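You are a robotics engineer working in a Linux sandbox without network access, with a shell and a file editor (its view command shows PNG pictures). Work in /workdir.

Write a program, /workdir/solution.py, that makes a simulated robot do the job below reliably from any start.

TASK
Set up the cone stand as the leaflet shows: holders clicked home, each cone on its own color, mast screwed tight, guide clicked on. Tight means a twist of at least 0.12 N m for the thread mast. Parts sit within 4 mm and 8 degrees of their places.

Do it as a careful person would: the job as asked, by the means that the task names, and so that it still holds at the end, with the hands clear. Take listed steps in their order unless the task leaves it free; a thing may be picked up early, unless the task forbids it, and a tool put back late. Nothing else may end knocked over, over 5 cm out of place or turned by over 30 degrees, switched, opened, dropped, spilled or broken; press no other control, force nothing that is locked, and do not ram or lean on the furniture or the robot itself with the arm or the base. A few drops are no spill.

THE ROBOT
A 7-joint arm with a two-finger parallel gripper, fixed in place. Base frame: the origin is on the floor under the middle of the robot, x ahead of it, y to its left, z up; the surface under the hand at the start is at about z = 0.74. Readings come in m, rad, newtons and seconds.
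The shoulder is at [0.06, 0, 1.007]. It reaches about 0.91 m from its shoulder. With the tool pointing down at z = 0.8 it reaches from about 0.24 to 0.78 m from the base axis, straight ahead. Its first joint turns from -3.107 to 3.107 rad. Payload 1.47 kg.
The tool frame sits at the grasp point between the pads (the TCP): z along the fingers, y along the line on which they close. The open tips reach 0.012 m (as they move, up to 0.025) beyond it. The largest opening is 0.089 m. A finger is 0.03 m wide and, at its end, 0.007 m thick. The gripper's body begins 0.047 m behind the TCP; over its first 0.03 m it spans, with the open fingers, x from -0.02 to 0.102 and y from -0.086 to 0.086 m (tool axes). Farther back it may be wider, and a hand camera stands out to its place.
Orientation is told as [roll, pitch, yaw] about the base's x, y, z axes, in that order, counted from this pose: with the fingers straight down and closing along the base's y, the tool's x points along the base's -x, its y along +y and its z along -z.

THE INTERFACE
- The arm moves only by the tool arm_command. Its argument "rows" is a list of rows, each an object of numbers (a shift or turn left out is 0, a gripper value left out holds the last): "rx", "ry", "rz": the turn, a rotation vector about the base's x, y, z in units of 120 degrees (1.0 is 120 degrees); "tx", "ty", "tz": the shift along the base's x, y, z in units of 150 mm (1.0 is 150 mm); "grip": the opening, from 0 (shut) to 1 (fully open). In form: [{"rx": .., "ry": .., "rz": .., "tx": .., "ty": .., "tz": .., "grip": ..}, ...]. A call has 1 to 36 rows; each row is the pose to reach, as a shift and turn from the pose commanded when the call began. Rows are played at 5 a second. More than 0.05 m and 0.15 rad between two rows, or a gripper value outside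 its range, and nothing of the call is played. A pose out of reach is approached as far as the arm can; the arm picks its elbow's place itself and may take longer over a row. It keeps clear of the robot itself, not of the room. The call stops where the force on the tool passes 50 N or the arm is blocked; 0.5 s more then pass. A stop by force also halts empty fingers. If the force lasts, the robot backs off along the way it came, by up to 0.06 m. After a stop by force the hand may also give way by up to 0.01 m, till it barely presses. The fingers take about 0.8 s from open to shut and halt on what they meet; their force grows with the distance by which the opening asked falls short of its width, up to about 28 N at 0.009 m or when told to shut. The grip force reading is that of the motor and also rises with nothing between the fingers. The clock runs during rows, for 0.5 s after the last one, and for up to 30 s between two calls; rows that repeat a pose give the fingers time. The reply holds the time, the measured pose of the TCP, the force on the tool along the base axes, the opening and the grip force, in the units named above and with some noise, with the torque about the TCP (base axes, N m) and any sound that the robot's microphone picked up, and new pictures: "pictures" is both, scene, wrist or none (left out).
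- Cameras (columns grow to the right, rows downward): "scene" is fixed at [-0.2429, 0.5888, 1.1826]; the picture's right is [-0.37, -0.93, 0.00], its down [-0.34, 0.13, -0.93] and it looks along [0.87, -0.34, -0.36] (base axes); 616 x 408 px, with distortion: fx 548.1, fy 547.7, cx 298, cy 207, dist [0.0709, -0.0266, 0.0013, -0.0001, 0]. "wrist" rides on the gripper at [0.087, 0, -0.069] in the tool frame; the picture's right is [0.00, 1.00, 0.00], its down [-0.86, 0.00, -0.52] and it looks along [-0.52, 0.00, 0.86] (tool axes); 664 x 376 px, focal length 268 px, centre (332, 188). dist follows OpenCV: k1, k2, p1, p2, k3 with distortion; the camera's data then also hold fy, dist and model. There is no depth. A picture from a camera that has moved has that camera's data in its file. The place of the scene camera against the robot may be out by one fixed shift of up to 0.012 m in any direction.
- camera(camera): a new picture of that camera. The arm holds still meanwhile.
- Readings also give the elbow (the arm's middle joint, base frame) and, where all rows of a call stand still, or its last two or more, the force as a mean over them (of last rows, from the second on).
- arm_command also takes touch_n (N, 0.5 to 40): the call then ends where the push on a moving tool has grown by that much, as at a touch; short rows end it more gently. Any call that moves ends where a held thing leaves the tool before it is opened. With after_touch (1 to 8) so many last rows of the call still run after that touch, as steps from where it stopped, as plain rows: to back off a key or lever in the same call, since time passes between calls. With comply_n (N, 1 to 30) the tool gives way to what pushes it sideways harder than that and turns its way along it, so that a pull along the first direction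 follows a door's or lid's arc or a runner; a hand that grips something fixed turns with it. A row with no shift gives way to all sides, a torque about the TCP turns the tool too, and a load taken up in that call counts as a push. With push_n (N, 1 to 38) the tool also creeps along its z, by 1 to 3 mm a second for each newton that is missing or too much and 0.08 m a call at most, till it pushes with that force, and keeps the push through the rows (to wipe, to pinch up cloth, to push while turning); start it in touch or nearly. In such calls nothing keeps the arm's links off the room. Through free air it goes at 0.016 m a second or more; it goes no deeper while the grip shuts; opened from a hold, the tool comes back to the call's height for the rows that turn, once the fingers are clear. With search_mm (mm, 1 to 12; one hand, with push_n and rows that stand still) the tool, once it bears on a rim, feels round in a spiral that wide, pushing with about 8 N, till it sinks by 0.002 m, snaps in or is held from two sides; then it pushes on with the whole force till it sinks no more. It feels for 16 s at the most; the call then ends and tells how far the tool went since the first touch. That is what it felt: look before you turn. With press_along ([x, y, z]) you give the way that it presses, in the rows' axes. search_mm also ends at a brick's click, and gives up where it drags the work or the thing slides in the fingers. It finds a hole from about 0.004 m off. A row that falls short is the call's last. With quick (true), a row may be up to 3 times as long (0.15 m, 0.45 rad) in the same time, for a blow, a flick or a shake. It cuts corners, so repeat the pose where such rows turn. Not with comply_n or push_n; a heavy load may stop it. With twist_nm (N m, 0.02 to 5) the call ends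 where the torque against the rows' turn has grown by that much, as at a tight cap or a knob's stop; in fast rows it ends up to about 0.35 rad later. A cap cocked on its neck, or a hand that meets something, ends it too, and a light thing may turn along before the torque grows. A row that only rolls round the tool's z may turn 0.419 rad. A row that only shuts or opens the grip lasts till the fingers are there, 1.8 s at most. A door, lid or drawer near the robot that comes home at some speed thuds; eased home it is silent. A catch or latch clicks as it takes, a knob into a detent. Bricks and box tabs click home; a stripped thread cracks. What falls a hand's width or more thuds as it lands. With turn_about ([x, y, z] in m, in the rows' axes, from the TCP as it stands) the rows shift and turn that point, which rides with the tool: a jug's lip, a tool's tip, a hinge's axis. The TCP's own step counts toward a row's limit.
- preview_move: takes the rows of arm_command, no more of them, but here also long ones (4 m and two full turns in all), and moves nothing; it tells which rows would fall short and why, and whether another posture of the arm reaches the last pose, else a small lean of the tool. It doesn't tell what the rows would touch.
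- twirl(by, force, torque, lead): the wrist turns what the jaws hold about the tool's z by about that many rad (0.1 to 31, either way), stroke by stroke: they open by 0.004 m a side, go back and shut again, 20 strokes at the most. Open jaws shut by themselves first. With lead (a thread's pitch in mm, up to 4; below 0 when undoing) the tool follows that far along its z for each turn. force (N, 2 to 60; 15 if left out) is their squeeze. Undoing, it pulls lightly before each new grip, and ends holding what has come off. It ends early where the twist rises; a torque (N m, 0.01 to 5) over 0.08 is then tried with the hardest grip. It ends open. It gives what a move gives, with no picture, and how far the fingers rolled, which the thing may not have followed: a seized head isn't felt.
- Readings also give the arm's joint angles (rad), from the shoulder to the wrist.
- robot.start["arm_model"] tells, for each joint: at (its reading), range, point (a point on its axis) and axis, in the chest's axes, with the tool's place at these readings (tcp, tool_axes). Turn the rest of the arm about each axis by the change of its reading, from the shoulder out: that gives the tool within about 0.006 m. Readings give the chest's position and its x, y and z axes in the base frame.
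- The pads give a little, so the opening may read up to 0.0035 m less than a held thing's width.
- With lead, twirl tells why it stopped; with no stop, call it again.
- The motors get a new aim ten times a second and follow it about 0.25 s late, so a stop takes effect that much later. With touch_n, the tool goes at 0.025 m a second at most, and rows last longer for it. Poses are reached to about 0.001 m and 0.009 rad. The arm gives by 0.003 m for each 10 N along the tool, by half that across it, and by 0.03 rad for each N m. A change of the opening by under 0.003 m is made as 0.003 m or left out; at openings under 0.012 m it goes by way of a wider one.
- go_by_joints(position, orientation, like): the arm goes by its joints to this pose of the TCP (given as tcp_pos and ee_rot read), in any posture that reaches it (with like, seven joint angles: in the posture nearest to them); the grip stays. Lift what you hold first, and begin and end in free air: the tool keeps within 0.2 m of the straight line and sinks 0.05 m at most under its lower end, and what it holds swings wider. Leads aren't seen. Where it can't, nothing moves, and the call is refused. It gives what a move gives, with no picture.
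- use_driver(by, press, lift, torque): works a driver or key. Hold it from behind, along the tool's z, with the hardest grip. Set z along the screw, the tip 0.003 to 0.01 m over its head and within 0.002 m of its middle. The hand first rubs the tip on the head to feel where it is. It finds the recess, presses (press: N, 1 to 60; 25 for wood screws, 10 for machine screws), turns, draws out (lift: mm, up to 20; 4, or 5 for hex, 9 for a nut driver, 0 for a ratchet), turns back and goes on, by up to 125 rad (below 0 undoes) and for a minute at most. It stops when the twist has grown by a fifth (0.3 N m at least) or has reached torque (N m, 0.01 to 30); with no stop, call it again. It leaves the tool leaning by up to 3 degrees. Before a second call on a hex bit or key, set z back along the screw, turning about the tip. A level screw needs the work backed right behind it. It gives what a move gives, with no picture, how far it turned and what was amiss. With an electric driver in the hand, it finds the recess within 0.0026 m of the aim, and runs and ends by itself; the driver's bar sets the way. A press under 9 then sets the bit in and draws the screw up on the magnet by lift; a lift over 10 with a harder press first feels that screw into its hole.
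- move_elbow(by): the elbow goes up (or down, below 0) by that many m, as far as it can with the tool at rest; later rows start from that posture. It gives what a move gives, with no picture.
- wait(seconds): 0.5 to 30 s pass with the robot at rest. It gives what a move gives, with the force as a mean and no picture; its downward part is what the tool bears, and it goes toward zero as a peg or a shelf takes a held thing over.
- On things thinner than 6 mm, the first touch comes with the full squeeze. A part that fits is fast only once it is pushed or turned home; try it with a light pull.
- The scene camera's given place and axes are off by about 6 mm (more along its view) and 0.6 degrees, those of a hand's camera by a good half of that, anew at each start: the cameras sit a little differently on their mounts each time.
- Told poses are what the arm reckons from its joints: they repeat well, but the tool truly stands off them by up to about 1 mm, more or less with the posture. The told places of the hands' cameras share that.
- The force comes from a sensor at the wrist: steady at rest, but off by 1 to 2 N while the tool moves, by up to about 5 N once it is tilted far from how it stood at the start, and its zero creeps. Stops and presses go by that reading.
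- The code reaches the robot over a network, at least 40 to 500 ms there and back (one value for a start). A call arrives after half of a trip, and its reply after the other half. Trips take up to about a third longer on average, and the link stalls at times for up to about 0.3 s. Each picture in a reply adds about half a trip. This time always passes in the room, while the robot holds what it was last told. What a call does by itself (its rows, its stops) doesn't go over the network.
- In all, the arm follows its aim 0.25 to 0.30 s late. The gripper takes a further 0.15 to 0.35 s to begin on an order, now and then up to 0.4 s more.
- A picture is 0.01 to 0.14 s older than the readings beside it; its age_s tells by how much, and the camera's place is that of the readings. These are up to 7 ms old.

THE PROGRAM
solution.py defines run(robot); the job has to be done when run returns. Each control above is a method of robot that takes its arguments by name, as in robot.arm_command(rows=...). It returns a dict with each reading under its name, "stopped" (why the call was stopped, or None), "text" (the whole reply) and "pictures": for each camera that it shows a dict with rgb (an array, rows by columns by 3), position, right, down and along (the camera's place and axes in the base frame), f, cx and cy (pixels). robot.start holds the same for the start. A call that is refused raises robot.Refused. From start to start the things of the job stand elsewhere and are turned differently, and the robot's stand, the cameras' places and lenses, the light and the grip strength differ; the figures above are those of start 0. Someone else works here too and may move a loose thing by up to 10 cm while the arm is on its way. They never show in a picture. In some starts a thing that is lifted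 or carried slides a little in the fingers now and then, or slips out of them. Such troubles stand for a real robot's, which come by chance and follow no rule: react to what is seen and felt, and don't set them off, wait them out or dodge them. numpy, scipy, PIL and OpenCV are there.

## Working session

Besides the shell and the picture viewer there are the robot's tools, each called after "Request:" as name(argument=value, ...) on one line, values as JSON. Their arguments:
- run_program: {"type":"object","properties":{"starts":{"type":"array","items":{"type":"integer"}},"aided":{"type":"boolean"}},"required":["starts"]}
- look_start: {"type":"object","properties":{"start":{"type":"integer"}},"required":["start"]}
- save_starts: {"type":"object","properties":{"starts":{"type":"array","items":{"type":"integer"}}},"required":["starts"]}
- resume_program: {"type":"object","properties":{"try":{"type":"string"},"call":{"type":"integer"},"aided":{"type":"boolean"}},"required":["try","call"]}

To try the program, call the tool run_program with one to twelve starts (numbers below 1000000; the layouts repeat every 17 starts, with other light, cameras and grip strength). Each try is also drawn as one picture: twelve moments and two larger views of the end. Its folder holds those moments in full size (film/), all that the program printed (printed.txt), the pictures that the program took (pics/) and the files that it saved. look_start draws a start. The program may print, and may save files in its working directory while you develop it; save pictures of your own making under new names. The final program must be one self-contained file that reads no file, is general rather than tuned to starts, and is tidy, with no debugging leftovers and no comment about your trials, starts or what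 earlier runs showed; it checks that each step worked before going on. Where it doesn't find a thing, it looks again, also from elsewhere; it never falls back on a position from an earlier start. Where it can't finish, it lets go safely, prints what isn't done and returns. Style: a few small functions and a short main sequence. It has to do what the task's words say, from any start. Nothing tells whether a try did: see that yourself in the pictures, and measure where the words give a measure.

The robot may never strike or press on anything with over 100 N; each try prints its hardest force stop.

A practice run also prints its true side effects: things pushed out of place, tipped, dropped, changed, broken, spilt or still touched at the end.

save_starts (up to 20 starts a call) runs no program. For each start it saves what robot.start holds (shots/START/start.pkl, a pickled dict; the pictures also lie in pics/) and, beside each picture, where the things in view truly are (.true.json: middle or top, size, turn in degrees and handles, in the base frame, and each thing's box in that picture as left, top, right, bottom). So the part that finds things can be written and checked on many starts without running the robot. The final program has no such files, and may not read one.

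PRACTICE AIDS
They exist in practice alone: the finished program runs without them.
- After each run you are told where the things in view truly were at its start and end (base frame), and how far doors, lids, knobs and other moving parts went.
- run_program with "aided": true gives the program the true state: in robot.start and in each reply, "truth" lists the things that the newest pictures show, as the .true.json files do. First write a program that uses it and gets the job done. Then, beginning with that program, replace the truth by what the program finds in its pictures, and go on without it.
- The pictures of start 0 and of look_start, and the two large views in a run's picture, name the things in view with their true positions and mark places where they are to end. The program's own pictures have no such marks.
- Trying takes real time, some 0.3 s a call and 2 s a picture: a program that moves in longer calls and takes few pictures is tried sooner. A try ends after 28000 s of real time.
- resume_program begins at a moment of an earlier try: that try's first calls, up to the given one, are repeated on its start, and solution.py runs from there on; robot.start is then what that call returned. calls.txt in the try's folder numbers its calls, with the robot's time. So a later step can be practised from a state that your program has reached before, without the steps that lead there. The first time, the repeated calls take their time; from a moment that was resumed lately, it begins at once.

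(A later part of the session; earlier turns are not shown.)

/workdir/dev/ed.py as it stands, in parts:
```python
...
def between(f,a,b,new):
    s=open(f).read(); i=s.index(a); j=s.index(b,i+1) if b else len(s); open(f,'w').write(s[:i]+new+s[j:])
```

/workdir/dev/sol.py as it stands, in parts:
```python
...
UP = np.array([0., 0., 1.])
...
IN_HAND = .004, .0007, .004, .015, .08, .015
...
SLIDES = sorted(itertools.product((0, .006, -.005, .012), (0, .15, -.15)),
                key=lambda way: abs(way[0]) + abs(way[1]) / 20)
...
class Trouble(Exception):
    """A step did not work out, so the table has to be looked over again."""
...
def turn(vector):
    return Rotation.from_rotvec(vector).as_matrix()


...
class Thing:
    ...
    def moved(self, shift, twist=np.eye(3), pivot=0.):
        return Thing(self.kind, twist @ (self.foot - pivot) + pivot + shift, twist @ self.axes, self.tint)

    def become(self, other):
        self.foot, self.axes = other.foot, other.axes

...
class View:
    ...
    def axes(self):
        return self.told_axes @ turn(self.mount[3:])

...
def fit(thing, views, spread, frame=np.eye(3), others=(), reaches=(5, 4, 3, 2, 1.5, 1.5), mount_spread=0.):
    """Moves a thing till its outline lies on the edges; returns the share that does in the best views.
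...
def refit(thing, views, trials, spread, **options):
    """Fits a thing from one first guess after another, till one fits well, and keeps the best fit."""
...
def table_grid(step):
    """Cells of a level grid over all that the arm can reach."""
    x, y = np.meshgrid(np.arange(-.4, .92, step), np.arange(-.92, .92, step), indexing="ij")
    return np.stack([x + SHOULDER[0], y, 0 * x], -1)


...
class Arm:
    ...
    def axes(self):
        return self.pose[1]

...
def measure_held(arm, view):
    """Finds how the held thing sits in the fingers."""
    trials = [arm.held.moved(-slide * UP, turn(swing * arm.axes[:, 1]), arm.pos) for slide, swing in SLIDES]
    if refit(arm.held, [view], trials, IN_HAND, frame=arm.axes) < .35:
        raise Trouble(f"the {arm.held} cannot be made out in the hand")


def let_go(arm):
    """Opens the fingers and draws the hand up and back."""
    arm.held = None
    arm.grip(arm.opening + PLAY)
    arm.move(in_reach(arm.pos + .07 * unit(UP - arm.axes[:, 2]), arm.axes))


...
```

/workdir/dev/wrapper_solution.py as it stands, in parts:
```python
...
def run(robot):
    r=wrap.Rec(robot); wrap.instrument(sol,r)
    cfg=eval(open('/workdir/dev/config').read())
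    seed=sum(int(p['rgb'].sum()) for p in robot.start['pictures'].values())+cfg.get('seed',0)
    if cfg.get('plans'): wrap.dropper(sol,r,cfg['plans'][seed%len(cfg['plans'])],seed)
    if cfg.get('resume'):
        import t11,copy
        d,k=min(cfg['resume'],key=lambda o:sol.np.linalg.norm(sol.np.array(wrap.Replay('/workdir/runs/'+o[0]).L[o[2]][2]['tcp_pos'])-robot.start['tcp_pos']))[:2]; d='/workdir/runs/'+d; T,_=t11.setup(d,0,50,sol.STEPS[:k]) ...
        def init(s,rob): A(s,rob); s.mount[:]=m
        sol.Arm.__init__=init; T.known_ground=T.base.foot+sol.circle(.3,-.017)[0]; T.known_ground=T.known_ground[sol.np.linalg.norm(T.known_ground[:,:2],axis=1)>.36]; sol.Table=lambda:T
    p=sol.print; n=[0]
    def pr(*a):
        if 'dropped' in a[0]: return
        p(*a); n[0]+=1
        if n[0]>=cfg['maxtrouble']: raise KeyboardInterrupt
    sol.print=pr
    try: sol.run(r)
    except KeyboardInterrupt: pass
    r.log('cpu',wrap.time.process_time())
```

```bash
cd /workdir/dev; cat p2.py
```

```text
# ---------------------------------------------------------------- the arm

class Arm:
    """The arm, its hand and wrist camera, and the thing that the hand holds."""

    def __init__(self, robot):
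        self.robot, self.mount = robot, np.zeros(6)
        self.held, self.taken_at, self.clicked = None, None, False
        self.read(robot.start)
        self.aim = self.pos

    @property
    def pos(self):
        return self.pose[0]

    @property
    def axes(self):
        return self.pose[1]

    def read(self, reply):
        pose = np.array(reply["tcp_pos"]), Rotation.from_euler("xyz", reply["ee_rot"]).as_matrix() @ TOOL_DOWN
        if self.held:
            self.held.become(carried(self.held, self.pose, pose))
        self.reply, self.pose, self.opening = reply, pose, reply["grip_width"]
        self.clicked |= any(word in str(reply.get("heard")) for word in ("snap", "click"))

    def ask(self, control, **arguments):
        try:
            return getattr(self.robot, control)(**arguments)
        except self.robot.Refused as refusal:
            raise Trouble(f"a move was refused: {refusal}") from None

    def call(self, control, **arguments):
        """Runs a control and checks that a held thing is still in the hand."""
        self.read(self.ask(control, **arguments))
        if self.held and (self.opening < SHUT or "left" in (self.reply["stopped"] or "")):
            lost, self.held = self.held, None
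            raise Trouble(f"the {lost} is no longer in the hand")
        return self.reply

    def rows(self, poses):
        """Command rows for successive poses, with turns that may go on past half a circle."""
        rows, last = [], np.array([0, 0, 0, 1.])
        for pos, axes in poses:
            twist = Rotation.from_matrix(axes @ self.axes.T).as_quat()
            last = twist if twist @ last >= 0 else -twist
            angles = 2 * np.arccos(np.clip(last[3], -1, 1)) * unit(last[:3])
            values = np.r_[(pos - self.aim) / .15, angles / np.radians(120)]
            rows.append(dict(zip(("tx", "ty", "tz", "rx", "ry", "rz"), values.tolist())))
        return rows

    def can_follow(self, poses):
        picked = [poses[k] for k in np.unique(np.linspace(0, len(poses) - 1, 24).astype(int))]
        return "fall short" not in self.ask("preview_move", rows=self.rows(picked))["text"]

    def play(self, poses, **options):
        """Plays poses and keeps track of the commanded place, which each move misses a little."""
        rows, self.aim = self.rows(poses), poses[-1][0]
        try:
            return self.call("arm_command", rows=rows, **options)["stopped"]
        finally:
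            miss = self.pos - self.aim
            self.aim = self.aim + np.where(np.abs(miss) > .0015, 1, .2) * miss

    def follow(self, poses):
        """Goes through closely spaced poses in free air."""
        for first in range(0, len(poses), 25):
            part = poses[first:first + 25]
            if self.play(part + part[-1:] * 2) or np.linalg.norm(self.pos - part[-1][0]) > .02:
                raise Trouble(f"the arm did not arrive ({self.reply['stopped']})")

    def move(self, pos, axes=None):
        self.follow(line(self.pose, (pos, self.axes if axes is None else axes), .015))

    def lift(self, height):
        self.move(in_reach(self.pos + height * UP, self.axes))

    def feel(self, pos, force, stride=.004, back=UP):
        """Goes down onto `pos` from the direction `back`; tells whether it met something on the way."""
        above = pos + (self.pos[2] - pos[2]) / back[2] * back, self.axes
        poses = line(above, (pos, self.axes), max(stride, abs(pos[2] - self.pos[2]) / 32))
        if self.play([above] + poses + poses[-1:], touch_n=force):
            return True
        if self.pos[2] < pos[2] + .002:
            return False
        self.aim = pos
        self.play([self.pose] * 2)
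        return True

    def press(self, most):
        """Pushes down step by step, giving way sideways, until a click is heard and the push is firm."""
        for _ in range(PRESS_STEPS):
            force = np.array(self.reply["ft_force"])
            if force[2] > (FIRM_PUSH if self.clicked else most):
                break
            goal = self.aim + SIDE_GIVE * force * (1, 1, 0) - PRESS_STEP * UP
            rows, self.aim = self.rows([(goal, self.axes)] * 2), goal
            if self.call("arm_command", rows=rows)["stopped"]:
                self.aim = self.pos
                break
        self.play([self.pose] * 2)

    def grip(self, opening):
        self.call("arm_command", rows=[{"grip": min(opening / .089, 1.)}] * 2)

    def jump(self, pos, axes):
        """Goes by the joints, high over the table, into the plain posture with the elbow up."""
        angles = Rotation.from_matrix(axes @ TOOL_DOWN.T).as_euler("xyz")
        self.call("go_by_joints", position=pos.tolist(), orientation=angles.tolist(),
                  like=[float(bearing(pos - SHOULDER)), .2, 0, 1.7, 0, 1., 0])
        self.aim = pos

    def look(self):
        picture = self.call("arm_command", rows=[{}], pictures="wrist")["pictures"]["wrist"]
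        return View(picture, self.mount, self.pos + corners(hand_boxes(self.opening)[:5]) @ self.axes.T)


def carried(thing, start, end):
    """Where a thing gets to that rides with the tool from one pose to another."""
    return thing.moved(end[0] - start[0], end[1] @ start[1].T, start[0])


def corners(boxes):
    return boxes[:, list(itertools.product((0, 1), repeat=3)), [0, 1, 2]]


def line(start, end, stride):
    """Evenly spaced poses after `start` and up to `end`."""
    shift, twist = end[0] - start[0], Rotation.from_matrix(end[1] @ start[1].T).as_rotvec()
    count = int(max(np.linalg.norm(shift) / stride, np.linalg.norm(twist) / .11)) + 1
    return [(start[0] + share * shift, turn(share * twist) @ start[1]) for share in np.arange(1, count + 1) / count]


def outward(pos):
    return heading(bearing(pos - SHOULDER))


def wrist_place(pos, axes):
    return pos - .247 * axes[:, 2] - .076 * unit(outward(pos) - (outward(pos) @ axes[:, 2]) * axes[:, 2])


def spare_reach(pos, axes):
    return .641 - np.linalg.norm(wrist_place(pos, axes) - SHOULDER)


def in_reach(pos, axes):
    """The place, drawn towards the robot as far as the arm needs."""
    for _ in range(3):
        pos = pos + min(spare_reach(pos, axes), 0) * outward(pos)
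    return pos


def hand_yaw(pos, axes):
    """The camera's side, counted from straight out; the last joint cannot pass half a turn."""
    return wrap(bearing(axes[:, 1]) + np.pi / 2 - bearing(pos - SHOULDER))


def route(start, end, rise, bend):
    """Poses that go up, round the robot (bent towards it by `bend`) and down.

    The hand turns about the vertical where it leans least, which keeps the wrist from winding up."""
    radii, sides, yaws, tilts = [], [], [], []
    for pos, axes in start, end:
        radii.append(np.linalg.norm((pos - SHOULDER)[:2]))
        sides.append(bearing(pos - SHOULDER))
        yaws.append(hand_yaw(pos, axes))
        tilts.append(turn(-(sides[-1] + yaws[-1]) * UP) @ axes)
    twist = Rotation.from_matrix(tilts[1] @ tilts[0].T).as_rotvec()
    spin, tilt = np.ptp(yaws) + 1e-3, np.linalg.norm(twist) + 1e-3
    height = max(start[0][2], end[0][2]) + rise
    length = np.linalg.norm((end[0] - start[0])[:2]) + 2 * abs(bend)
    count = int(max(length / .026, (spin + tilt + np.ptp(sides)) / .108)) + 1
    across = []
    for share in np.arange(count + 1) / count:
        done = share * (spin + tilt)
        spun, tilted = (done, done - spin) if tilts[0][2, 2] < tilts[1][2, 2] else (done - tilt, done)
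        radius, side = np.interp(share, (0, 1), radii) - bend * np.sin(np.pi * share), np.interp(share, (0, 1), sides)
        yaw = side + np.interp(spun, (0, spin), yaws)
        axes = turn(yaw * UP) @ turn(np.clip(tilted / tilt, 0, 1) * twist) @ tilts[0]
        across.append((in_reach(SHOULDER + radius * heading(side) + (height - SHOULDER[2]) * UP, axes), axes))
    up, down = line(start, across[0], .025), line(across[-1], end, .025)
    level = [pose for pair in zip(across, across[1:]) for pose in line(*pair, .035)]
    return up + up[-1:] + level + level[-1:] + down


def box_gap(points, boxes):
    outside = np.maximum(np.maximum(boxes[:, :1] - points, points - boxes[:, 1:]), 0)
    return np.sqrt((outside ** 2).sum(2).min(initial=1.))


def clearance(pose, opening, cloud, floor, held=None):
    """The least distance from the hand, the wrist and a held thing to the points and the table."""
    pos, axes = pose
    boxes, wrist = hand_boxes(opening), wrist_place(pos, axes)
    local = (cloud - pos) @ axes
    gaps = [box_gap(local[(local[:, 2] < .06) & (np.abs(local[:, :2]).max(1) < .15)], boxes),
            np.linalg.norm(cloud - wrist, axis=1).min() - .055, wrist[2] - .05 - floor,
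            (corners(boxes[4:]) @ axes[2]).min() + pos[2] - floor]
    if held:
        skin = held.shape.skin
        gaps.append(box_gap((cloud - held.foot) @ held.axes, np.array([[skin.min(0), skin.max(0)]])))
    return min(gaps)


def awkwardness(pose, opening, cloud, floor, held=None):
    """A cost for working in this pose; infinite where it cannot be done."""
    spare, yaw = spare_reach(*pose), abs(hand_yaw(*pose))
    elbow_room = np.linalg.norm((wrist_place(*pose) - SHOULDER)[:2]) - .165
    if spare < 0 or yaw > 2.85 or elbow_room < 0:
        return np.inf
    gap = clearance(pose, opening, cloud, floor, held)
    if gap < .003:
        return np.inf
    wants = (.018 - gap) / .008, (.04 - spare) / .03, (.06 - elbow_room) / .04
    return sum(max(want, 0) ** 2 for want in wants) + .12 * yaw ** 2


def clear_routes(arm, table, goal):
    """Ways to a pose that keep clear of everything known, the lowest and safest first."""
    cloud, narrow = table.cloud(arm.held), []
    for rise, bend in ROUTES:
        poses = route(arm.pose, goal, rise, bend)
        loads = [(pose, arm.held and carried(arm.held, arm.pose, pose)) for pose in [arm.pose] + poses]
        gaps = np.array([clearance(pose, arm.opening, cloud, table.height, held) for pose, held in loads])
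        risk = np.sum(np.maximum(min(.022, max(gaps[0], gaps[-1])) - gaps, 0) ** 2) * 1e4
        if gaps.min() > min(.003, gaps[0] - 1e-4):
            if risk < .2:
                yield poses
            else:
                narrow.append((risk + 4 * (rise + abs(bend)), poses))
    yield from (poses for _, poses in sorted(narrow, key=lambda way: way[0]))


def travel(arm, table, goal):
    """Goes to a pose; where the joints allow no way, the arm first changes its posture high up."""
    for first in True, False:
        for poses in itertools.islice(clear_routes(arm, table, goal), 4):
            if arm.can_follow(poses):
                return arm.follow(poses)
        if first:
            rise_clear(arm)
    raise Trouble("no clear way was found")


def survey_pose(radius, side, lean):
    return SHOULDER + radius * heading(np.float64(side)) + .053 * UP, hand(side, lean)


def rise_clear(arm):
    """Brings the hand up over everything and the arm into its plain posture."""
    top, side = np.r_[arm.pos[:2], max(arm.pos[2], SAFE_HEIGHT)], bearing(arm.pos - SHOULDER)
    for axes in arm.axes, hand(side + hand_yaw(*arm.pose)), hand(side):
        poses = route(arm.pose, (in_reach(top, axes), axes), 0, 0)
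        if arm.can_follow(poses):
            arm.follow(poses)
            break
    arm.jump(*survey_pose(.48, side, .55))


# ---------------------------------------------------------------- the table

class Table:
    """What is known of the table: the base, the loose parts, the obstacles and the work done."""

    def __init__(self):
        self.height, self.base, self.colours, self.leaflet, self.block = TABLE_GUESS, None, None, None, None
        self.loose, self.spots, self.doubtful, self.known_ground = [], [], [], np.zeros((0, 3))
        self.seated, self.fast = set(), set()

    def seat(self, kind, colour=None):
        """A part as it sits when it is in its place on the base."""
        place = PINS[self.colours.index(colour)] if colour else SEATS[kind] * UP
        return Thing(kind, self.base.at(place), self.base.axes, colour if kind == "cone" else SHAPE_TINTS[kind])

    def unseat(self, step):
        self.seated.discard(step)
        self.fast.discard(step)

    def undone(self):
        return [step for step in STEPS if step not in self.fast]

    def things(self, but=None):
        seated = [self.seat(*step) for step in STEPS if step in self.seated]
        return [thing for thing in self.loose + seated + [self.block] * bool(self.block)
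                if not but or thing.kind != but.kind or np.linalg.norm(thing.key - but.key) > .015]

    def missing(self, kind, tint):
        """How many parts of this kind and tint have not been found."""
        return (4 if kind == "holder" else 1) - sum((thing.kind, thing.tint) == (kind, tint) for thing in self.things())

    def ground(self, points):
        on_base = np.abs((points - self.base.foot) @ self.base.axes)[..., :2].max(-1) < PLATE_HALF
        return self.height + PLATE * on_base

    def on_plate(self, thing):
        return np.mean(self.ground(thing.at(thing.shape.skin)) > self.height) > .05

    def supports(self, thing):
        """Whether a thing in that pose could be resting on the ground or on something else."""
        skin = thing.at(thing.shape.skin)
        grounded = abs((skin[:, 2] - self.ground(skin)).min()) < .012
        return grounded or np.linalg.norm(self.cloud() - thing.key, axis=1).min() < .06

    def cloud(self, but=None):
        """Points on everything that the hand must not touch."""
        parts = [thing.at(thing.shape.skin) for thing in self.things(but)]
        if self.base:
            ticks = np.linspace(-PLATE_HALF, PLATE_HALF, 20)
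            parts.append(self.base.at(np.array(list(itertools.product(ticks, ticks, [0])))))
            parts += [self.base.at(circle(radius, height)[0] + middle) for middle, radius, height in
                      [(pin, .003, PIN) for pin in PINS] + [(pin, .003, PIN / 2) for pin in PINS] + [(0, .0116, BOSS)]]
        if self.leaflet is not None:
            parts.append(self.leaflet.reshape(-1, 3))
        return np.concatenate(parts + [SHOULDER[None]])


def inset(points, others):
    """How far inside the outline of the others the points lie, seen from above."""
    sides = ConvexHull(others[:, :2]).equations
    return -(points[:, :2] @ sides[:, :2].T + sides[:, 2]).max(1)


def sight_base(arm, table, shift):
    """Looks round until the base shows, and returns its direction."""
    ahead, views = bearing(arm.pos - SHOULDER), []
    for side in sorted(np.linspace(-1.35, 1.35, 7) + shift, key=lambda side: abs(side - ahead)):
        travel(arm, table, survey_pose(.44, side, .4))
        views.append(arm.look())
        base, _ = find_base(views, table.height + PLATE)
        if base:
            return bearing(base.foot - SHOULDER)
    raise Trouble("the base was not found")


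def measure_base(table, views, tries):
    trials = [table.base.moved(nudge) for nudge in NUDGES[:tries]]
    return refit(table.base, views, trials, [.003, .003, 0, 0, 0, .05], others=table.things())


def calibrate(arm, table, views):
    """Corrects the camera's mount from views of the base with the hand turned four ways."""
    side = bearing(table.base.foot - SHOULDER)
    close = []
    for yaw in -2.3, -.77, .77, 2.3:
        axes = hand(side + yaw)
        travel(arm, table, (in_reach(table.base.foot + .225 * UP, axes), axes))
        close.append(arm.look())
    fit(table.base, views + close, [.01, .01, .005, 0, 0, .1], reaches=(10, 8, 6, 4, 3, 2, 2, 1.5), mount_spread=.004)
    if min(fit(table.base, [view], np.zeros(6), reaches=[2]) for view in close) < .5:
        arm.mount[:] = 0
        raise Trouble("the base could not be measured")
    table.height = table.base.foot[2] - PLATE
    return close


def candidates(table, views, kind, tint, cells, rests):
    """Fitted poses of a part with their scores; the long mast is first sought by its knob alone."""
    known, found = table.things(), []
    options = {"others": known, "reaches": (6, 4, 3, 2, 1.5, 1.5)}
    most = 4 + 3 * table.missing(kind, tint)
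    for thing in guesses("knob" if kind == "mast" else kind, tint, views, cells, rests, most):
        score = fit(thing, views, ANYHOW, **options)
        if kind == "guide":
            score += .3 * (fit_spokes(thing, views) - .4)
        elif kind == "mast":
            thing = Thing(kind, thing.foot, thing.axes, tint)
            swings = (0, .12, -.12, np.pi, np.pi + .12, np.pi - .12) if score > .4 else ()
            trials = [thing.moved(0., turn(swing * thing.axes[:, 1]), thing.key) for swing in swings]
            score = (score + refit(thing, views, trials, ANYHOW, **options)) / 2
        found.append((score - .15 * any(np.linalg.norm(thing.key - key) < .02 for key in table.doubtful), thing))
    return found


def adopt(table, found):
    """Adds the best of the candidates to the table's loose things, as long as such are missing."""
    for score, thing in sorted(found, key=lambda pair: -pair[0]):
        taken = any(np.linalg.norm(thing.key - other.key) < .026 for other in table.things()
                    if other.kind != "block" and COVERS.get(other.kind) != thing.kind)
        likely = score > LEAST_QUALITY[thing.kind] and not taken and table.supports(thing)
        if likely and table.missing(thing.kind, thing.tint):
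            table.loose.append(thing)
            if thing.kind == "mast" and thing.upright and table.ground(thing.foot) == table.height:
                table.block = Thing("block", np.r_[thing.foot[:2], table.height])


def find_parts(table, views, cells, bare):
    """Looks for the missing parts: at rest on the ground, then leaning on the base or the block."""
    for kind, tint in PARTS:
        if table.missing(kind, tint):
            adopt(table, candidates(table, views, kind, tint, cells[bare < .025], SHAPES[kind].rests))
    props = [(table.base.foot, .135)] + [(thing.foot, .04) for thing in table.things() if thing.kind == "block"]
    for kind, tint in PARTS:
        if table.missing(kind, tint):
            near = np.any([np.linalg.norm(cells - middle, axis=1) < size + max(SHAPES[kind].key, .04)
                           for middle, size in props], 0)
            levels = table.height + np.arange(0, CLIMB[kind], PLATE / 3)
            raised = np.concatenate([cells[near] * (1, 1, 0) + level * UP for level in levels])
            adopt(table, candidates(table, views, kind, tint, raised, SHAPES[kind].leanings))


def sits(table, views, kind, colour=None):
    """How high over its seat the pictures show that part, or None if it is not on."""
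    seat, others = table.seat(kind, colour), table.things(but=table.seat(kind, colour))
    part = seat.moved(0.)
    trials = [seat.moved(height * UP) for height in np.arange(0, JOINTS[kind].caught, .005)]
    score = refit(part, views, trials, [.001, .001, .003, .02, .02, 0], others=others)
    tint = max(COLOURS, key=lambda name: tint_share(views, part.at(part.shape.skin), name).mean())
    shift, joint = part.key - seat.key, JOINTS[kind]
    centred = np.linalg.norm(shift[:2]) < .004 + joint.lean * seat.shape.key
    on = score > LEAST_QUALITY[kind] - .03 and centred and -.004 < shift[2] < joint.caught + .002
    return shift[2] if on and (kind != "cone" or tint == colour) else None


def review(table, views):
    """Brings the known parts up to date and drops those that are no longer there."""
    for kind, colour in reversed(STEPS):
        if (kind, colour) in table.fast and (kind == "holder" or (COVERS.get(kind), colour) in table.seated):
            continue
        height = sits(table, views, kind, colour)
        (table.seated.discard if height is None else table.seated.add)((kind, colour))
        if height is None or height > HOME[kind]:
            table.fast.discard((kind, colour))
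    table.loose = [thing for thing in table.loose
                   if fit(thing, views, ANYHOW, others=table.things()) > LEAST_QUALITY[thing.kind] + .1]


def work_area(table):
    """Cells on the ground round the base that are within reach and not under the leaflet."""
    cells = table_grid(.004).reshape(-1, 3)
    cells[:, 2] = table.ground(cells)
    wanted = np.abs(np.linalg.norm((cells - SHOULDER)[:, :2], axis=1) - .54) < .34
    wanted &= np.linalg.norm(cells - table.base.foot, axis=1) < .58
    if table.leaflet is not None:
        wanted &= inset(cells, table.leaflet.reshape(-1, 3)) < 0
    return cells[wanted]


def survey(arm, table, shift):
    """Looks the whole table over and finds the base, the parts, the leaflet and the bare spots."""
    rise_clear(arm)
    arm.grip(0)
    side, views = bearing(table.base.foot - SHOULDER) if table.base else sight_base(arm, table, shift), []
    for radius, swing, lean in SURVEY:
        travel(arm, table, survey_pose(radius, side + shift + swing, lean))
        views.append(arm.look())
    if not arm.mount.any() or measure_base(table, views, 7) < .6:
        base, colours = find_base(views, table.height + PLATE)
        if base is None:
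            raise Trouble("the base was not found")
        table.base, table.colours = base, colours
        if not arm.mount.any():
            views += calibrate(arm, table, views)
        measure_base(table, views, 19)
    if table.leaflet is None:
        table.leaflet = find_leaflet(views, table.height)
    review(table, views)
    cells = work_area(table)
    bare = bare_radius(views, cells)
    find_parts(table, views, cells, bare)
    table.known_ground = np.concatenate([table.known_ground, table.cloud()[table.cloud()[:, 2] < table.height + .02]])
    roomy = (bare > .028) & (inset(cells, table.known_ground) > 0) & (np.round(cells[:, :2] / .004) % 4 == 0).all(1)
    table.spots = list(zip(cells[roomy], bare[roomy]))
```

```bash
cd /workdir/dev; cp p1.py p1.py.bak8; cp p3.py p3.py.bak8; cp consts.txt consts.txt.bak8; cp p2.py p2.py.bak8
cat > e13.py <<'EOF'
from ed import *
between('p1.py','def refit(','def table_grid(','''def refit(thing, views, trials, spread, to_beat=0., **options):
    """Fits a thing from one first guess after another, till one fits well, and keeps the best fit."""
    best = 0.
    for trial in trials:
        if max(best, to_beat) > .82:
            break
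        score = fit(trial, views, spread, **options)
        if score > max(best + .01, to_beat):
            best = score
            thing.become(trial)
    return best


''')
between('p3.py','def measure_held(','def let_go(','''def measure_held(arm, view):
    """Finds how the held thing sits in the fingers; a swing counts only if it fits clearly better."""
    slid = [arm.held.moved(-slide * UP) for slide in SLIDES]
    swung = [thing.moved(0., turn(swing * arm.axes[:, 1]), arm.pos) for thing in slid for swing in SWINGS]
    score = refit(arm.held, [view], slid, IN_HAND, frame=arm.axes)
    if max(score, refit(arm.held, [view], swung, IN_HAND, score + SWING_MARGIN, frame=arm.axes)) < .35:
        raise Trouble(f"the {arm.held} cannot be made out in the hand")


''')
between('consts.txt','SLIDES = ','PECKS = ','''SLIDES, SWINGS, SWING_MARGIN = (0, -.005, .006, .012), (.15, -.15), .15
''')
EOF
cat ed.py; python3 e13.py; python3 build.py; diff sol.py sol_v4.py; cat wrap.py; cat config
```

```text
def sub(f,a,b):
    s=open(f).read(); assert s.count(a)==1,(f,a,s.count(a)); open(f,'w').write(s.replace(a,b))
def between(f,a,b,new):
    s=open(f).read(); i=s.index(a); j=s.index(b,i+1) if b else len(s); open(f,'w').write(s[:i]+new+s[j:])
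77c77,78
< SLIDES, SWINGS, SWING_MARGIN = (0, -.005, .006, .012), (.15, -.15), .15
---
> SLIDES = sorted(itertools.product((0, .006, -.005, .012), (0, .15, -.15)),
>                 key=lambda way: abs(way[0]) + abs(way[1]) / 20)
390c391
< def refit(thing, views, trials, spread, to_beat=0., **options):
---
> def refit(thing, views, trials, spread, **options):
394,395d394
<         if max(best, to_beat) > .82:
<             break
397c396
<         if score > max(best + .01, to_beat):
---
>         if score > best + .01:
399a399,400
>         if best > .82:
>             break
1178,1182c1179,1181
<     """Finds how the held thing sits in the fingers; a swing counts only if it fits clearly better."""
<     slid = [arm.held.moved(-slide * UP) for slide in SLIDES]
<     swung = [thing.moved(0., turn(swing * arm.axes[:, 1]), arm.pos) for thing in slid for swing in SWINGS]
<     score = refit(arm.held, [view], slid, IN_HAND, frame=arm.axes)
<     if max(score, refit(arm.held, [view], swung, IN_HAND, score + SWING_MARGIN, frame=arm.axes)) < .35:
---
>     """Finds how the held thing sits in the fingers."""
>     trials = [arm.held.moved(-slide * UP, turn(swing * arm.axes[:, 1]), arm.pos) for slide, swing in SLIDES]
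>     if refit(arm.held, [view], trials, IN_HAND, frame=arm.axes) < .35:
"""dev wrapper: logs calls, pickles replies"""
import sys,pickle,time,numpy as np,cv2,builtins,traceback
np.set_printoptions(precision=4,suppress=True,linewidth=200)
STD=('time','tcp_pos','ee_rot','ft_force','moment','grip_width','finger_force','joint angles','elbow','chest position','chest axes',"joints allow a turn about the tool's z of")
class Rec:
    def __init__(s,robot):
        s.r=robot; s.start=robot.start; s.Refused=robot.Refused; s.n=0; s.f=open('log.pkl','wb'); s.dbg=open('dbg.txt','w',buffering=1); s.put(('start',{},robot.start)); s.truth={}
    def put(s,x):
        name,k,r=x
        if isinstance(r,dict):
            r=dict(r); r['pictures']={c:{**p,'rgb':cv2.imencode('.png',np.ascontiguousarray(p['rgb']))[1]} for c,p in r.get('pictures',{}).items()}
        pickle.dump((name,k,r),s.f); s.f.flush()
    def log(s,*a): print(*a,file=s.dbg)
    def __getattr__(s,name):
        def f(**k):
            s.n+=1
            try: r=getattr(s.r,name)(**k)
            except s.Refused as e:
                s.log(s.n,name,'REFUSED',e); s.put((name,k,str(e))); raise
            s.put((name,k,r)); describe(s,name,k,r); return r
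        return f
def describe(s,name,k,r):
    who='<'.join(x.name for x in traceback.extract_stack()[::-1] if x.filename.endswith('sol.py') and x.name not in('ask','call','play','follow','run','<lambda>'))[:44]
    extra=[l[:200].replace('the force on the tool changed by as much as was asked; the commanded pose now lies on the row\'s line, as far along as the tool got','TOUCH') for l in r['text'].split('\n') if l.split(':')[0] not in STD and 'picture' not in l[:12]]
    o={a:b for a,b in k.items() if a not in('rows','position','orientation','like')}
    if name=='preview_move':
        if 'fall short' in r['text']: s.log(s.n,'preview',r['text'][r['text'].find('('):][:110])
    elif 'tcp_pos' in r: s.log(s.n,who,len(k.get('rows',[])),o or '','t',r['time'],r['tcp_pos'],'F',r['ft_force'],'w',r['grip_width'],r['finger_force'],'q357',np.round(r['joint angles'],1)[[2,4,6]],*extra)
class Replay:
    class Refused(Exception): pass
    def __init__(s,d,quiet=True):
        s.L=[]; s.n=0; s.quiet=quiet
        with open(d+'/log.pkl','rb') as f:
            while 1:
                try: s.L.append(pickle.load(f))
                except EOFError: break
        s.start=s.get(0)
    def get(s,i):
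        r=s.L[i][2]
        if isinstance(r,dict): r=dict(r); r['pictures']={c:{**p,'rgb':cv2.imdecode(p['rgb'],1)} for c,p in r['pictures'].items()}
        return r
    def log(s,*a): print(*a)
    def __getattr__(s,name):
        def f(**k):
            s.n+=1
            if s.n>=len(s.L) or s.L[s.n][0]!=name: raise SystemExit(f'replay ends at {s.n}')
            r=s.get(s.n)
            if isinstance(r,str): raise s.Refused(r)
            return r
        return f
def instrument(m,rob):
    def logged(name):
        f=getattr(m,name)
        def g(thing,views,*a,**k):
            f0,a0=thing.foot.copy(),thing.axis.copy(); q=f(thing,views,*a,**k)
            who=sys._getframe(1).f_code.co_name; who2=sys._getframe(2).f_code.co_name
            if who not in('candidates','find_loose','refit','<listcomp>','<genexpr>','review') and not(who2=='review' and q<.4): rob.log('    fit',who,thing,thing.foot,'d',((thing.foot-f0)*1000).round(1),'turn %.1f tilt %.1f q %.2f'%(np.degrees(np.arccos(min(1,a0@thing.axis))),np.degrees(np.arccos(np.clip(thing.axis[2],-1,1))),q))
            return q
        setattr(m,name,g)
    logged('fit'); logged('refit')
    s0=m.survey
    def survey(arm,table,*a):
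        t=time.process_time(); ok=s0(arm,table,*a)
        rob.log('  SURVEY',ok,'cpu %.0f'%(time.process_time()-t),'mount',arm.mount,sorted(table.seated,key=str),'leaflet',None if table.leaflet is None else table.leaflet.mean((0,1)),'spots',len(table.spots)); [rob.log('     ',t,t.key.round(3),int(np.degrees(np.arccos(np.clip(t.axis[2],-1,1))))) for t in table.loose]; return ok
    m.survey=survey
    def pr(*a): rob.log('  PRINT',*a); builtins.print(f'[{rob.n}]',*a) if isinstance(rob,Rec) else None
    m.print=pr
def dropper(m,rob,plan,seed):
    """dev only: opens the fingers part way through carries. plan: kind -> (probability, most)"""
    rng=np.random.default_rng(seed); follow=m.Arm.follow; left={k:v[1] for k,v in plan.items()}
    def f(arm,poses):
        who=[x.name for x in traceback.extract_stack()]
        k=arm.held and arm.held.kind
        if k in plan and left[k]>0 and 'travel' in who and 'free_hand' not in who and rng.random()<plan[k][0]*(.3 if 'turn_over' in who else 1):
            left[k]-=1; n=min(int(len(poses)*rng.random()**plan[k][2]),len(poses)-1); a=max(n-8,0)
            if a: follow(arm,poses[:a])
            part=poses[a:n+4]; part=part+part[-1:]*2; rows=arm.rows(part); w=min((arm.opening+.02)/.089,1)
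            for r in rows[max(n-a-2,0):]: r['grip']=w
            lost=arm.held; rob.log('  DROP',lost,n,len(poses),m.carried(lost,arm.pose,poses[n]).foot); builtins.print(f'[{rob.n}] DROP {lost} {n}/{len(poses)}')
            arm.held=None; arm.call('arm_command',rows=rows); arm.aim=arm.pos; arm.grip(0)
            raise m.Trouble('dropped')
        return follow(arm,poses)
    m.Arm.follow=f
{'maxtrouble':14}
```

```bash
cd /workdir/dev; cat >> wrap.py <<'EOF'
def keep_held(m,rob):
    """dev only: pickles every in-hand measurement"""
    f=open('held.pkl','wb'); mh=m.measure_held
    def g(arm,view):
        h=arm.held; prior=(h.kind,h.foot.copy(),h.axes.copy(),h.tint)
        pic=dict(arm.reply['pictures']['wrist']); pic['rgb']=cv2.imencode('.png',np.ascontiguousarray(pic['rgb']))[1]
        try: mh(arm,view)
        finally:
            pickle.dump(dict(n=rob.n,prior=prior,post=(h.foot.copy(),h.axes.copy()),pic=pic,mount=arm.mount.copy(),pose=arm.pose,opening=arm.opening),f); f.flush()
    m.measure_held=g
EOF
sed -i 's/wrap.instrument(sol,r)/wrap.instrument(sol,r); wrap.keep_held(sol,r)/' wrapper_solution.py; cp wrapper_solution.py ../solution.py
```

```text
(no output)
```

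Request:
run_program(starts=[700,701,702,703,704,705,706,707,708,709,710,711])

```text
start 700: the program ran to its end; ended at 1105 s after 516 calls; force stops 0; side effects: none; picture: runs/050_start700/film.png
truly, at the start (base frame, m): cone stand base middle [0.477, 0.14, 0.765], turned -46.0 degrees; yellow serger cone middle [0.675, -0.035, 0.787], turned -55.0 degrees; green serger cone middle [0.591, -0.072, 0.787], turned 111.0 degrees; red serger cone middle [0.337, 0.439, 0.787], turned -70.0 degrees; blue serger cone middle [0.384, 0.352, 0.787], turned 109.0 degrees; thread mast middle [0.848, 0.061, 0.835], turned -106.0 degrees; thread guide middle [0.737, 0.116, 0.754], turned -142.0 degrees; cone holder middle [0.553, 0.283, 0.755], turned 34.0 degrees; cone holder middle [0.279, 0.269, 0.755], turned -140.0 degrees; cone holder middle [0.675, 0.222, 0.755], turned 88.0 degrees; cone holder middle [0.766, -0.006, 0.755], turned -125.0 degrees
truly, at the end (base frame, m): cone stand base middle [0.477, 0.14, 0.765], turned -46.0 degrees; yellow serger cone middle [0.403, 0.141, 0.804], turned -26.0 degrees; green serger cone middle [0.478, 0.213, 0.804], turned 155.0 degrees; red serger cone middle [0.55, 0.139, 0.804], turned -116.0 degrees; blue serger cone middle [0.476, 0.066, 0.804], turned 79.0 degrees; thread mast middle [0.477, 0.14, 0.847], turned -93.0 degrees; thread guide middle [0.477, 0.14, 0.936], turned -165.0 degrees
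[228] Looking again: the holder is no longer in the hand.
[273] Looking again: the holder is no longer in the hand.
[516] The cone stand is set up.

start 701: the program ran to its end; ended at 1147 s after 477 calls; force stops 0; side effects: none; picture: runs/050_start701/film.png
truly, at the start (base frame, m): cone stand base middle [0.422, 0.264, 0.765], turned -60.0 degrees; yellow serger cone middle [0.606, 0.184, 0.787], turned -116.0 degrees; green serger cone middle [0.581, 0.039, 0.787], turned -152.0 degrees; red serger cone middle [0.581, 0.406, 0.787], turned 153.0 degrees; blue serger cone middle [0.305, 0.486, 0.787], turned 161.0 degrees; thread mast middle [0.723, 0.119, 0.835], turned -138.0 degrees; thread guide middle [0.68, 0.294, 0.754], turned 94.0 degrees; cone holder middle [0.53, 0.122, 0.755], turned -61.0 degrees; cone holder middle [0.478, 0.44, 0.755], turned 124.0 degrees; cone holder middle [0.47, 0.532, 0.755], turned 165.0 degrees; cone holder middle [0.621, -0.063, 0.755], turned 3.0 degrees
truly, at the end (base frame, m): cone stand base middle [0.422, 0.264, 0.765], turned -59.0 degrees; yellow serger cone middle [0.351, 0.282, 0.804], turned -86.0 degrees; green serger cone middle [0.44, 0.335, 0.804], turned -108.0 degrees; red serger cone middle [0.492, 0.246, 0.804], turned 139.0 degrees; blue serger cone middle [0.404, 0.194, 0.804], turned 132.0 degrees; thread mast middle [0.422, 0.264, 0.847], turned -118.0 degrees; thread guide middle [0.422, 0.264, 0.936], turned 122.0 degrees
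[477] The cone stand is set up.

start 702: the program ran to its end; ended at 1014 s after 467 calls; force stops 0; side effects: none; picture: runs/050_start702/film.png
truly, at the start (base frame, m): cone stand base middle [0.495, 0.198, 0.765], turned -45.0 degrees; yellow serger cone middle [0.533, 0.386, 0.787], turned 140.0 degrees; green serger cone middle [0.555, -0.002, 0.787], turned 142.0 degrees; red serger cone middle [0.28, 0.353, 0.787], turned 24.0 degrees; blue serger cone middle [0.455, 0.357, 0.787], turned 41.0 degrees; thread mast middle [0.755, 0.051, 0.835], turned -164.0 degrees; thread guide middle [0.694, 0.267, 0.754], turned -138.0 degrees; cone holder middle [0.404, 0.098, 0.755], turned -33.0 degrees; cone holder middle [0.342, 0.274, 0.755], turned 73.0 degrees; cone holder middle [0.457, 0.046, 0.755], turned 83.0 degrees; cone holder middle [0.649, 0.082, 0.755], turned -126.0 degrees
truly, at the end (base frame, m): cone stand base middle [0.495, 0.198, 0.765], turned -45.0 degrees; yellow serger cone middle [0.422, 0.198, 0.804], turned 125.0 degrees; green serger cone middle [0.495, 0.272, 0.804], turned 172.0 degrees; red serger cone middle [0.569, 0.198, 0.804], turned -20.0 degrees; blue serger cone middle [0.495, 0.124, 0.804], turned 11.0 degrees; thread mast middle [0.495, 0.198, 0.847], turned -130.0 degrees; thread guide middle [0.495, 0.198, 0.936], turned -164.0 degrees
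[467] The cone stand is set up.

start 703: the program ran to its end; ended at 1876 s after 747 calls; force stops 0; side effects: none; picture: runs/050_start703/film.png
truly, at the start (base frame, m): cone stand base middle [0.619, 0.322, 0.765], turned -43.0 degrees; yellow serger cone middle [0.448, 0.265, 0.787], turned -12.0 degrees; green serger cone middle [0.518, 0.195, 0.787], turned -3.0 degrees; red serger cone middle [0.638, 0.53, 0.787], turned 59.0 degrees; blue serger cone middle [0.403, 0.423, 0.787], turned 140.0 degrees; thread mast middle [0.816, 0.266, 0.835], turned -167.0 degrees; thread guide middle [0.699, 0.112, 0.754], turned 163.0 degrees; cone holder middle [0.295, 0.434, 0.755], turned 166.0 degrees; cone holder middle [0.511, 0.432, 0.755], turned 42.0 degrees; cone holder middle [0.431, 0.518, 0.755], turned -114.0 degrees; cone holder middle [0.735, 0.002, 0.755], turned 114.0 degrees
truly, at the end (base frame, m): cone stand base middle [0.619, 0.322, 0.765], turned -43.0 degrees; yellow serger cone middle [0.546, 0.319, 0.804], turned -9.0 degrees; green serger cone middle [0.617, 0.396, 0.804], turned 0.0 degrees; red serger cone middle [0.692, 0.324, 0.804], turned 47.0 degrees; blue serger cone middle [0.622, 0.249, 0.804], turned 114.0 degrees; thread mast middle [0.619, 0.322, 0.847], turned -147.0 degrees; thread guide middle [0.619, 0.322, 0.936], turned -161.0 degrees
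[142] Looking again: the holder is no longer in the hand.
[292] Looking again: the holder is no longer in the hand.
[436] Looking again: the holder is no longer in the hand.
[548] Looking again: the blue cone is no longer in the hand.
[747] The cone stand is set up.

start 704: the program ran to its end; ended at 1257 s after 581 calls; force stops 0; side effects: none; picture: runs/050_start704/film.png
truly, at the start (base frame, m): cone stand base middle [0.462, 0.365, 0.765], turned 135.0 degrees; yellow serger cone middle [0.795, 0.22, 0.787], turned 27.0 degrees; green serger cone middle [0.545, 0.206, 0.787], turned 1.0 degrees; red serger cone middle [0.26, 0.55, 0.787], turned -172.0 degrees; blue serger cone middle [0.321, 0.488, 0.787], turned 122.0 degrees; thread mast middle [0.678, 0.191, 0.835], turned -138.0 degrees; thread guide middle [0.616, 0.107, 0.754], turned -125.0 degrees; cone holder middle [0.417, 0.586, 0.755], turned -86.0 degrees; cone holder middle [0.175, 0.521, 0.755], turned 63.0 degrees; cone holder middle [0.373, 0.215, 0.755], turned 116.0 degrees; cone holder middle [0.619, 0.411, 0.755], turned -74.0 degrees; thumb nut middle [0.665, -0.028, 0.747], turned -135.0 degrees
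truly, at the end (base frame, m): cone stand base middle [0.463, 0.365, 0.765], turned 135.0 degrees; yellow serger cone middle [0.537, 0.365, 0.804], turned 26.0 degrees; green serger cone middle [0.463, 0.29, 0.804], turned 2.0 degrees; red serger cone middle [0.389, 0.364, 0.804], turned 158.0 degrees; blue serger cone middle [0.463, 0.439, 0.804], turned 108.0 degrees; thread mast middle [0.463, 0.365, 0.847], turned -104.0 degrees; thread guide middle [0.463, 0.365, 0.936], turned -105.0 degrees
[217] Looking again: the holder is not where it was.
[581] The cone stand is set up.

start 705: the program ran to its end; ended at 1169 s after 553 calls; force stops 0; side effects: none; picture: runs/050_start705/film.png
truly, at the start (base frame, m): cone stand base middle [0.516, 0.245, 0.765], turned -139.0 degrees; yellow serger cone middle [0.671, 0.056, 0.787], turned -68.0 degrees; green serger cone middle [0.607, -0.01, 0.787], turned 3.0 degrees; red serger cone middle [0.386, 0.382, 0.787], turned 39.0 degrees; blue serger cone middle [0.423, 0.512, 0.787], turned 75.0 degrees; thread mast middle [0.796, 0.06, 0.835], turned -138.0 degrees; thread guide middle [0.74, 0.177, 0.754], turned -143.0 degrees; cone holder middle [0.468, 0.427, 0.755], turned 136.0 degrees; cone holder middle [0.304, 0.321, 0.755], turned -164.0 degrees; cone holder middle [0.391, 0.162, 0.755], turned -134.0 degrees; cone holder middle [0.605, 0.128, 0.755], turned 151.0 degrees
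truly, at the end (base frame, m): cone stand base middle [0.516, 0.245, 0.765], turned -139.0 degrees; yellow serger cone middle [0.521, 0.317, 0.804], turned -57.0 degrees; green serger cone middle [0.59, 0.239, 0.804], turned 30.0 degrees; red serger cone middle [0.511, 0.171, 0.804], turned 20.0 degrees; blue serger cone middle [0.443, 0.249, 0.804], turned 42.0 degrees; thread mast middle [0.516, 0.245, 0.847], turned -110.0 degrees; thread guide middle [0.516, 0.245, 0.936], turned -138.0 degrees
[553] The cone stand is set up.

start 706: the program ran to its end; ended at 1089 s after 529 calls; force stops 0; side effects: none; picture: runs/050_start706/film.png
truly, at the start (base frame, m): cone stand base middle [0.413, 0.383, 0.765], turned -140.0 degrees; yellow serger cone middle [0.373, 0.186, 0.787], turned -60.0 degrees; green serger cone middle [0.743, 0.106, 0.787], turned 167.0 degrees; red serger cone middle [0.337, 0.566, 0.787], turned -21.0 degrees; blue serger cone middle [0.202, 0.489, 0.787], turned -45.0 degrees; thread mast middle [0.703, 0.245, 0.835], turned -122.0 degrees; thread guide middle [0.589, 0.181, 0.754], turned -86.0 degrees; cone holder middle [0.24, 0.35, 0.755], turned 101.0 degrees; cone holder middle [0.463, 0.551, 0.755], turned -72.0 degrees; cone holder middle [0.58, 0.446, 0.755], turned -93.0 degrees; cone holder middle [0.675, 0.05, 0.755], turned 65.0 degrees
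truly, at the end (base frame, m): cone stand base middle [0.413, 0.383, 0.765], turned -140.0 degrees; yellow serger cone middle [0.42, 0.456, 0.804], turned -35.0 degrees; green serger cone middle [0.487, 0.378, 0.804], turned -165.0 degrees; red serger cone middle [0.408, 0.31, 0.804], turned -38.0 degrees; blue serger cone middle [0.34, 0.389, 0.804], turned -62.0 degrees; thread mast middle [0.413, 0.383, 0.847], turned -94.0 degrees; thread guide middle [0.413, 0.383, 0.936], turned -85.0 degrees
[178] Looking again: the holder is no longer in the hand.
[425] Looking again: the guide is not where it was.
[529] The cone stand is set up.

start 707: the program ran to its end; ended at 1460 s after 750 calls; force stops 0; side effects: none; picture: runs/050_start707/film.png
truly, at the start (base frame, m): cone stand base middle [0.596, 0.294, 0.765], turned 138.0 degrees; yellow serger cone middle [0.645, 0.112, 0.787], turned -19.0 degrees; green serger cone middle [0.811, 0.215, 0.787], turned -133.0 degrees; red serger cone middle [0.467, 0.444, 0.787], turned 75.0 degrees; blue serger cone middle [0.53, 0.137, 0.787], turned -105.0 degrees; thread mast middle [0.849, 0.115, 0.835], turned -148.0 degrees; thread guide middle [0.754, -0.01, 0.754], turned 38.0 degrees; cone holder middle [0.358, 0.27, 0.755], turned 128.0 degrees; cone holder middle [0.511, 0.539, 0.755], turned 111.0 degrees; cone holder middle [0.411, 0.496, 0.755], turned 51.0 degrees; cone holder middle [0.607, 0.019, 0.755], turned -130.0 degrees
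truly, at the end (base frame, m): cone stand base middle [0.596, 0.294, 0.765], turned 138.0 degrees; yellow serger cone middle [0.669, 0.299, 0.804], turned 11.0 degrees; green serger cone middle [0.601, 0.221, 0.804], turned -100.0 degrees; red serger cone middle [0.523, 0.289, 0.804], turned 59.0 degrees; blue serger cone middle [0.592, 0.368, 0.804], turned 11.0 degrees; thread mast middle [0.596, 0.294, 0.847], turned -125.0 degrees; thread guide middle [0.596, 0.294, 0.936], turned 76.0 degrees
[276] Looking again: the holder is no longer in the hand.
[361] Looking again: the blue cone is no longer in the hand.
[414] Looking again: the blue cone is not where it was.
[448] Looking again: not all parts were found.
[504] Looking again: the blue cone is no longer in the hand.
[597] Looking again: the yellow cone is no longer in the hand.
[750] The cone stand is set up.

start 708: the program ran to its end; ended at 1151 s after 542 calls; force stops 0; side effects: none; picture: runs/050_start708/film.png
truly, at the start (base frame, m): cone stand base middle [0.344, 0.343, 0.765], turned -49.0 degrees; yellow serger cone middle [0.425, 0.191, 0.787], turned -133.0 degrees; green serger cone middle [0.748, 0.3, 0.787], turned 114.0 degrees; red serger cone middle [0.172, 0.552, 0.787], turned 99.0 degrees; blue serger cone middle [0.521, 0.407, 0.787], turned 142.0 degrees; thread mast middle [0.578, 0.161, 0.835], turned -112.0 degrees; thread guide middle [0.589, 0.338, 0.754], turned -136.0 degrees; cone holder middle [0.208, 0.265, 0.755], turned -150.0 degrees; cone holder middle [0.329, 0.616, 0.755], turned -35.0 degrees; cone holder middle [0.252, 0.501, 0.755], turned 135.0 degrees; cone holder middle [0.358, 0.152, 0.755], turned 3.0 degrees; mast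 block middle [0.578, 0.161, 0.76], turned -22.0 degrees; thumb nut middle [0.594, -0.028, 0.747], turned -135.0 degrees; satin ribbon roll middle [0.665, 0.043, 0.752], turned -135.0 degrees; white reel flange middle [0.672, -0.078, 0.751], turned -135.0 degrees; blue reel flange middle [0.785, 0.036, 0.748], turned -135.0 degrees
truly, at the end (base frame, m): cone stand base middle [0.345, 0.344, 0.765], turned -48.0 degrees; yellow serger cone middle [0.272, 0.348, 0.804], turned -106.0 degrees; green serger cone middle [0.349, 0.416, 0.804], turned 136.0 degrees; red serger cone middle [0.418, 0.339, 0.804], turned 65.0 degrees; blue serger cone middle [0.341, 0.27, 0.804], turned 137.0 degrees; thread mast middle [0.345, 0.344, 0.847], turned -71.0 degrees; thread guide middle [0.345, 0.344, 0.936], turned -107.0 degrees
[240] Looking again: the holder is no longer in the hand.
[334] Looking again: the blue cone is not where it was.
[542] The cone stand is set up.

start 709: the program ran to its end; ended at 1235 s after 539 calls; force stops 0; side effects: none; picture: runs/050_start709/film.png
truly, at the start (base frame, m): cone stand base middle [0.505, 0.239, 0.765], turned -45.0 degrees; yellow serger cone middle [0.637, 0.131, 0.787], turned 110.0 degrees; green serger cone middle [0.749, 0.034, 0.787], turned -146.0 degrees; red serger cone middle [0.508, 0.499, 0.787], turned 145.0 degrees; blue serger cone middle [0.395, 0.533, 0.787], turned 101.0 degrees; thread mast middle [0.851, 0.128, 0.835], turned -110.0 degrees; thread guide middle [0.763, 0.234, 0.754], turned -131.0 degrees; cone holder middle [0.377, 0.158, 0.755], turned -161.0 degrees; cone holder middle [0.347, 0.437, 0.755], turned 78.0 degrees; cone holder middle [0.443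, 0.376, 0.755], turned -159.0 degrees; cone holder middle [0.669, 0.302, 0.755], turned 18.0 degrees
truly, at the end (base frame, m): cone stand base middle [0.506, 0.239, 0.765], turned -45.0 degrees; yellow serger cone middle [0.432, 0.239, 0.804], turned 126.0 degrees; green serger cone middle [0.505, 0.312, 0.804], turned -116.0 degrees; red serger cone middle [0.58, 0.239, 0.804], turned 130.0 degrees; blue serger cone middle [0.506, 0.165, 0.804], turned 55.0 degrees; thread mast middle [0.506, 0.239, 0.847], turned -92.0 degrees; thread guide middle [0.506, 0.239, 0.936], turned -106.0 degrees
[438] Looking again: the guide is no longer in the hand.
[539] The cone stand is set up.

start 710: the program ran to its end; ended at 1265 s after 564 calls; force stops 0; side effects: none; picture: runs/050_start710/film.png
truly, at the start (base frame, m): cone stand base middle [0.51, 0.366, 0.765], turned -54.0 degrees; yellow serger cone middle [0.701, 0.411, 0.787], turned -172.0 degrees; green serger cone middle [0.582, 0.075, 0.787], turned -132.0 degrees; red serger cone middle [0.383, 0.609, 0.787], turned 147.0 degrees; blue serger cone middle [0.327, 0.466, 0.787], turned 73.0 degrees; thread mast middle [0.809, 0.26, 0.835], turned -157.0 degrees; thread guide middle [0.605, 0.209, 0.754], turned 140.0 degrees; cone holder middle [0.466, 0.189, 0.755], turned -22.0 degrees; cone holder middle [0.284, 0.349, 0.755], turned -29.0 degrees; cone holder middle [0.239, 0.522, 0.755], turned -22.0 degrees; cone holder middle [0.743, 0.175, 0.755], turned -22.0 degrees
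truly, at the end (base frame, m): cone stand base middle [0.51, 0.366, 0.765], turned -54.0 degrees; yellow serger cone middle [0.437, 0.378, 0.804], turned -165.0 degrees; green serger cone middle [0.522, 0.438, 0.804], turned -107.0 degrees; red serger cone middle [0.583, 0.354, 0.804], turned 122.0 degrees; blue serger cone middle [0.498, 0.293, 0.804], turned 50.0 degrees; thread mast middle [0.51, 0.366, 0.847], turned -136.0 degrees; thread guide middle [0.51, 0.366, 0.936], turned 179.0 degrees
[228] Looking again: the fingers did not close on the holder.
[564] The cone stand is set up.

start 711: the program ran to its end; ended at 1040 s after 451 calls; force stops 0; side effects: none; picture: runs/050_start711/film.png
truly, at the start (base frame, m): cone stand base middle [0.428, 0.262, 0.765], turned -46.0 degrees; yellow serger cone middle [0.746, 0.127, 0.787], turned 101.0 degrees; green serger cone middle [0.652, 0.032, 0.787], turned 149.0 degrees; red serger cone middle [0.184, 0.365, 0.787], turned -98.0 degrees; blue serger cone middle [0.36, 0.442, 0.787], turned -164.0 degrees; thread mast middle [0.602, 0.108, 0.835], turned -124.0 degrees; thread guide middle [0.683, 0.214, 0.754], turned -140.0 degrees; cone holder middle [0.339, 0.155, 0.755], turned -61.0 degrees; cone holder middle [0.262, 0.224, 0.755], turned -5.0 degrees; cone holder middle [0.598, 0.35, 0.755], turned -31.0 degrees; cone holder middle [0.466, 0.001, 0.755], turned -31.0 degrees; mast block middle [0.602, 0.108, 0.76], turned -34.0 degrees
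truly, at the end (base frame, m): cone stand base middle [0.428, 0.262, 0.765], turned -46.0 degrees; yellow serger cone middle [0.355, 0.264, 0.804], turned 130.0 degrees; green serger cone middle [0.43, 0.336, 0.804], turned -153.0 degrees; red serger cone middle [0.502, 0.26, 0.804], turned -145.0 degrees; blue serger cone middle [0.427, 0.188, 0.804], turned 164.0 degrees; thread mast middle [0.428, 0.262, 0.847], turned -109.0 degrees; thread guide middle [0.428, 0.262, 0.936], turned -108.0 degrees
[451] The cone stand is set up.
```

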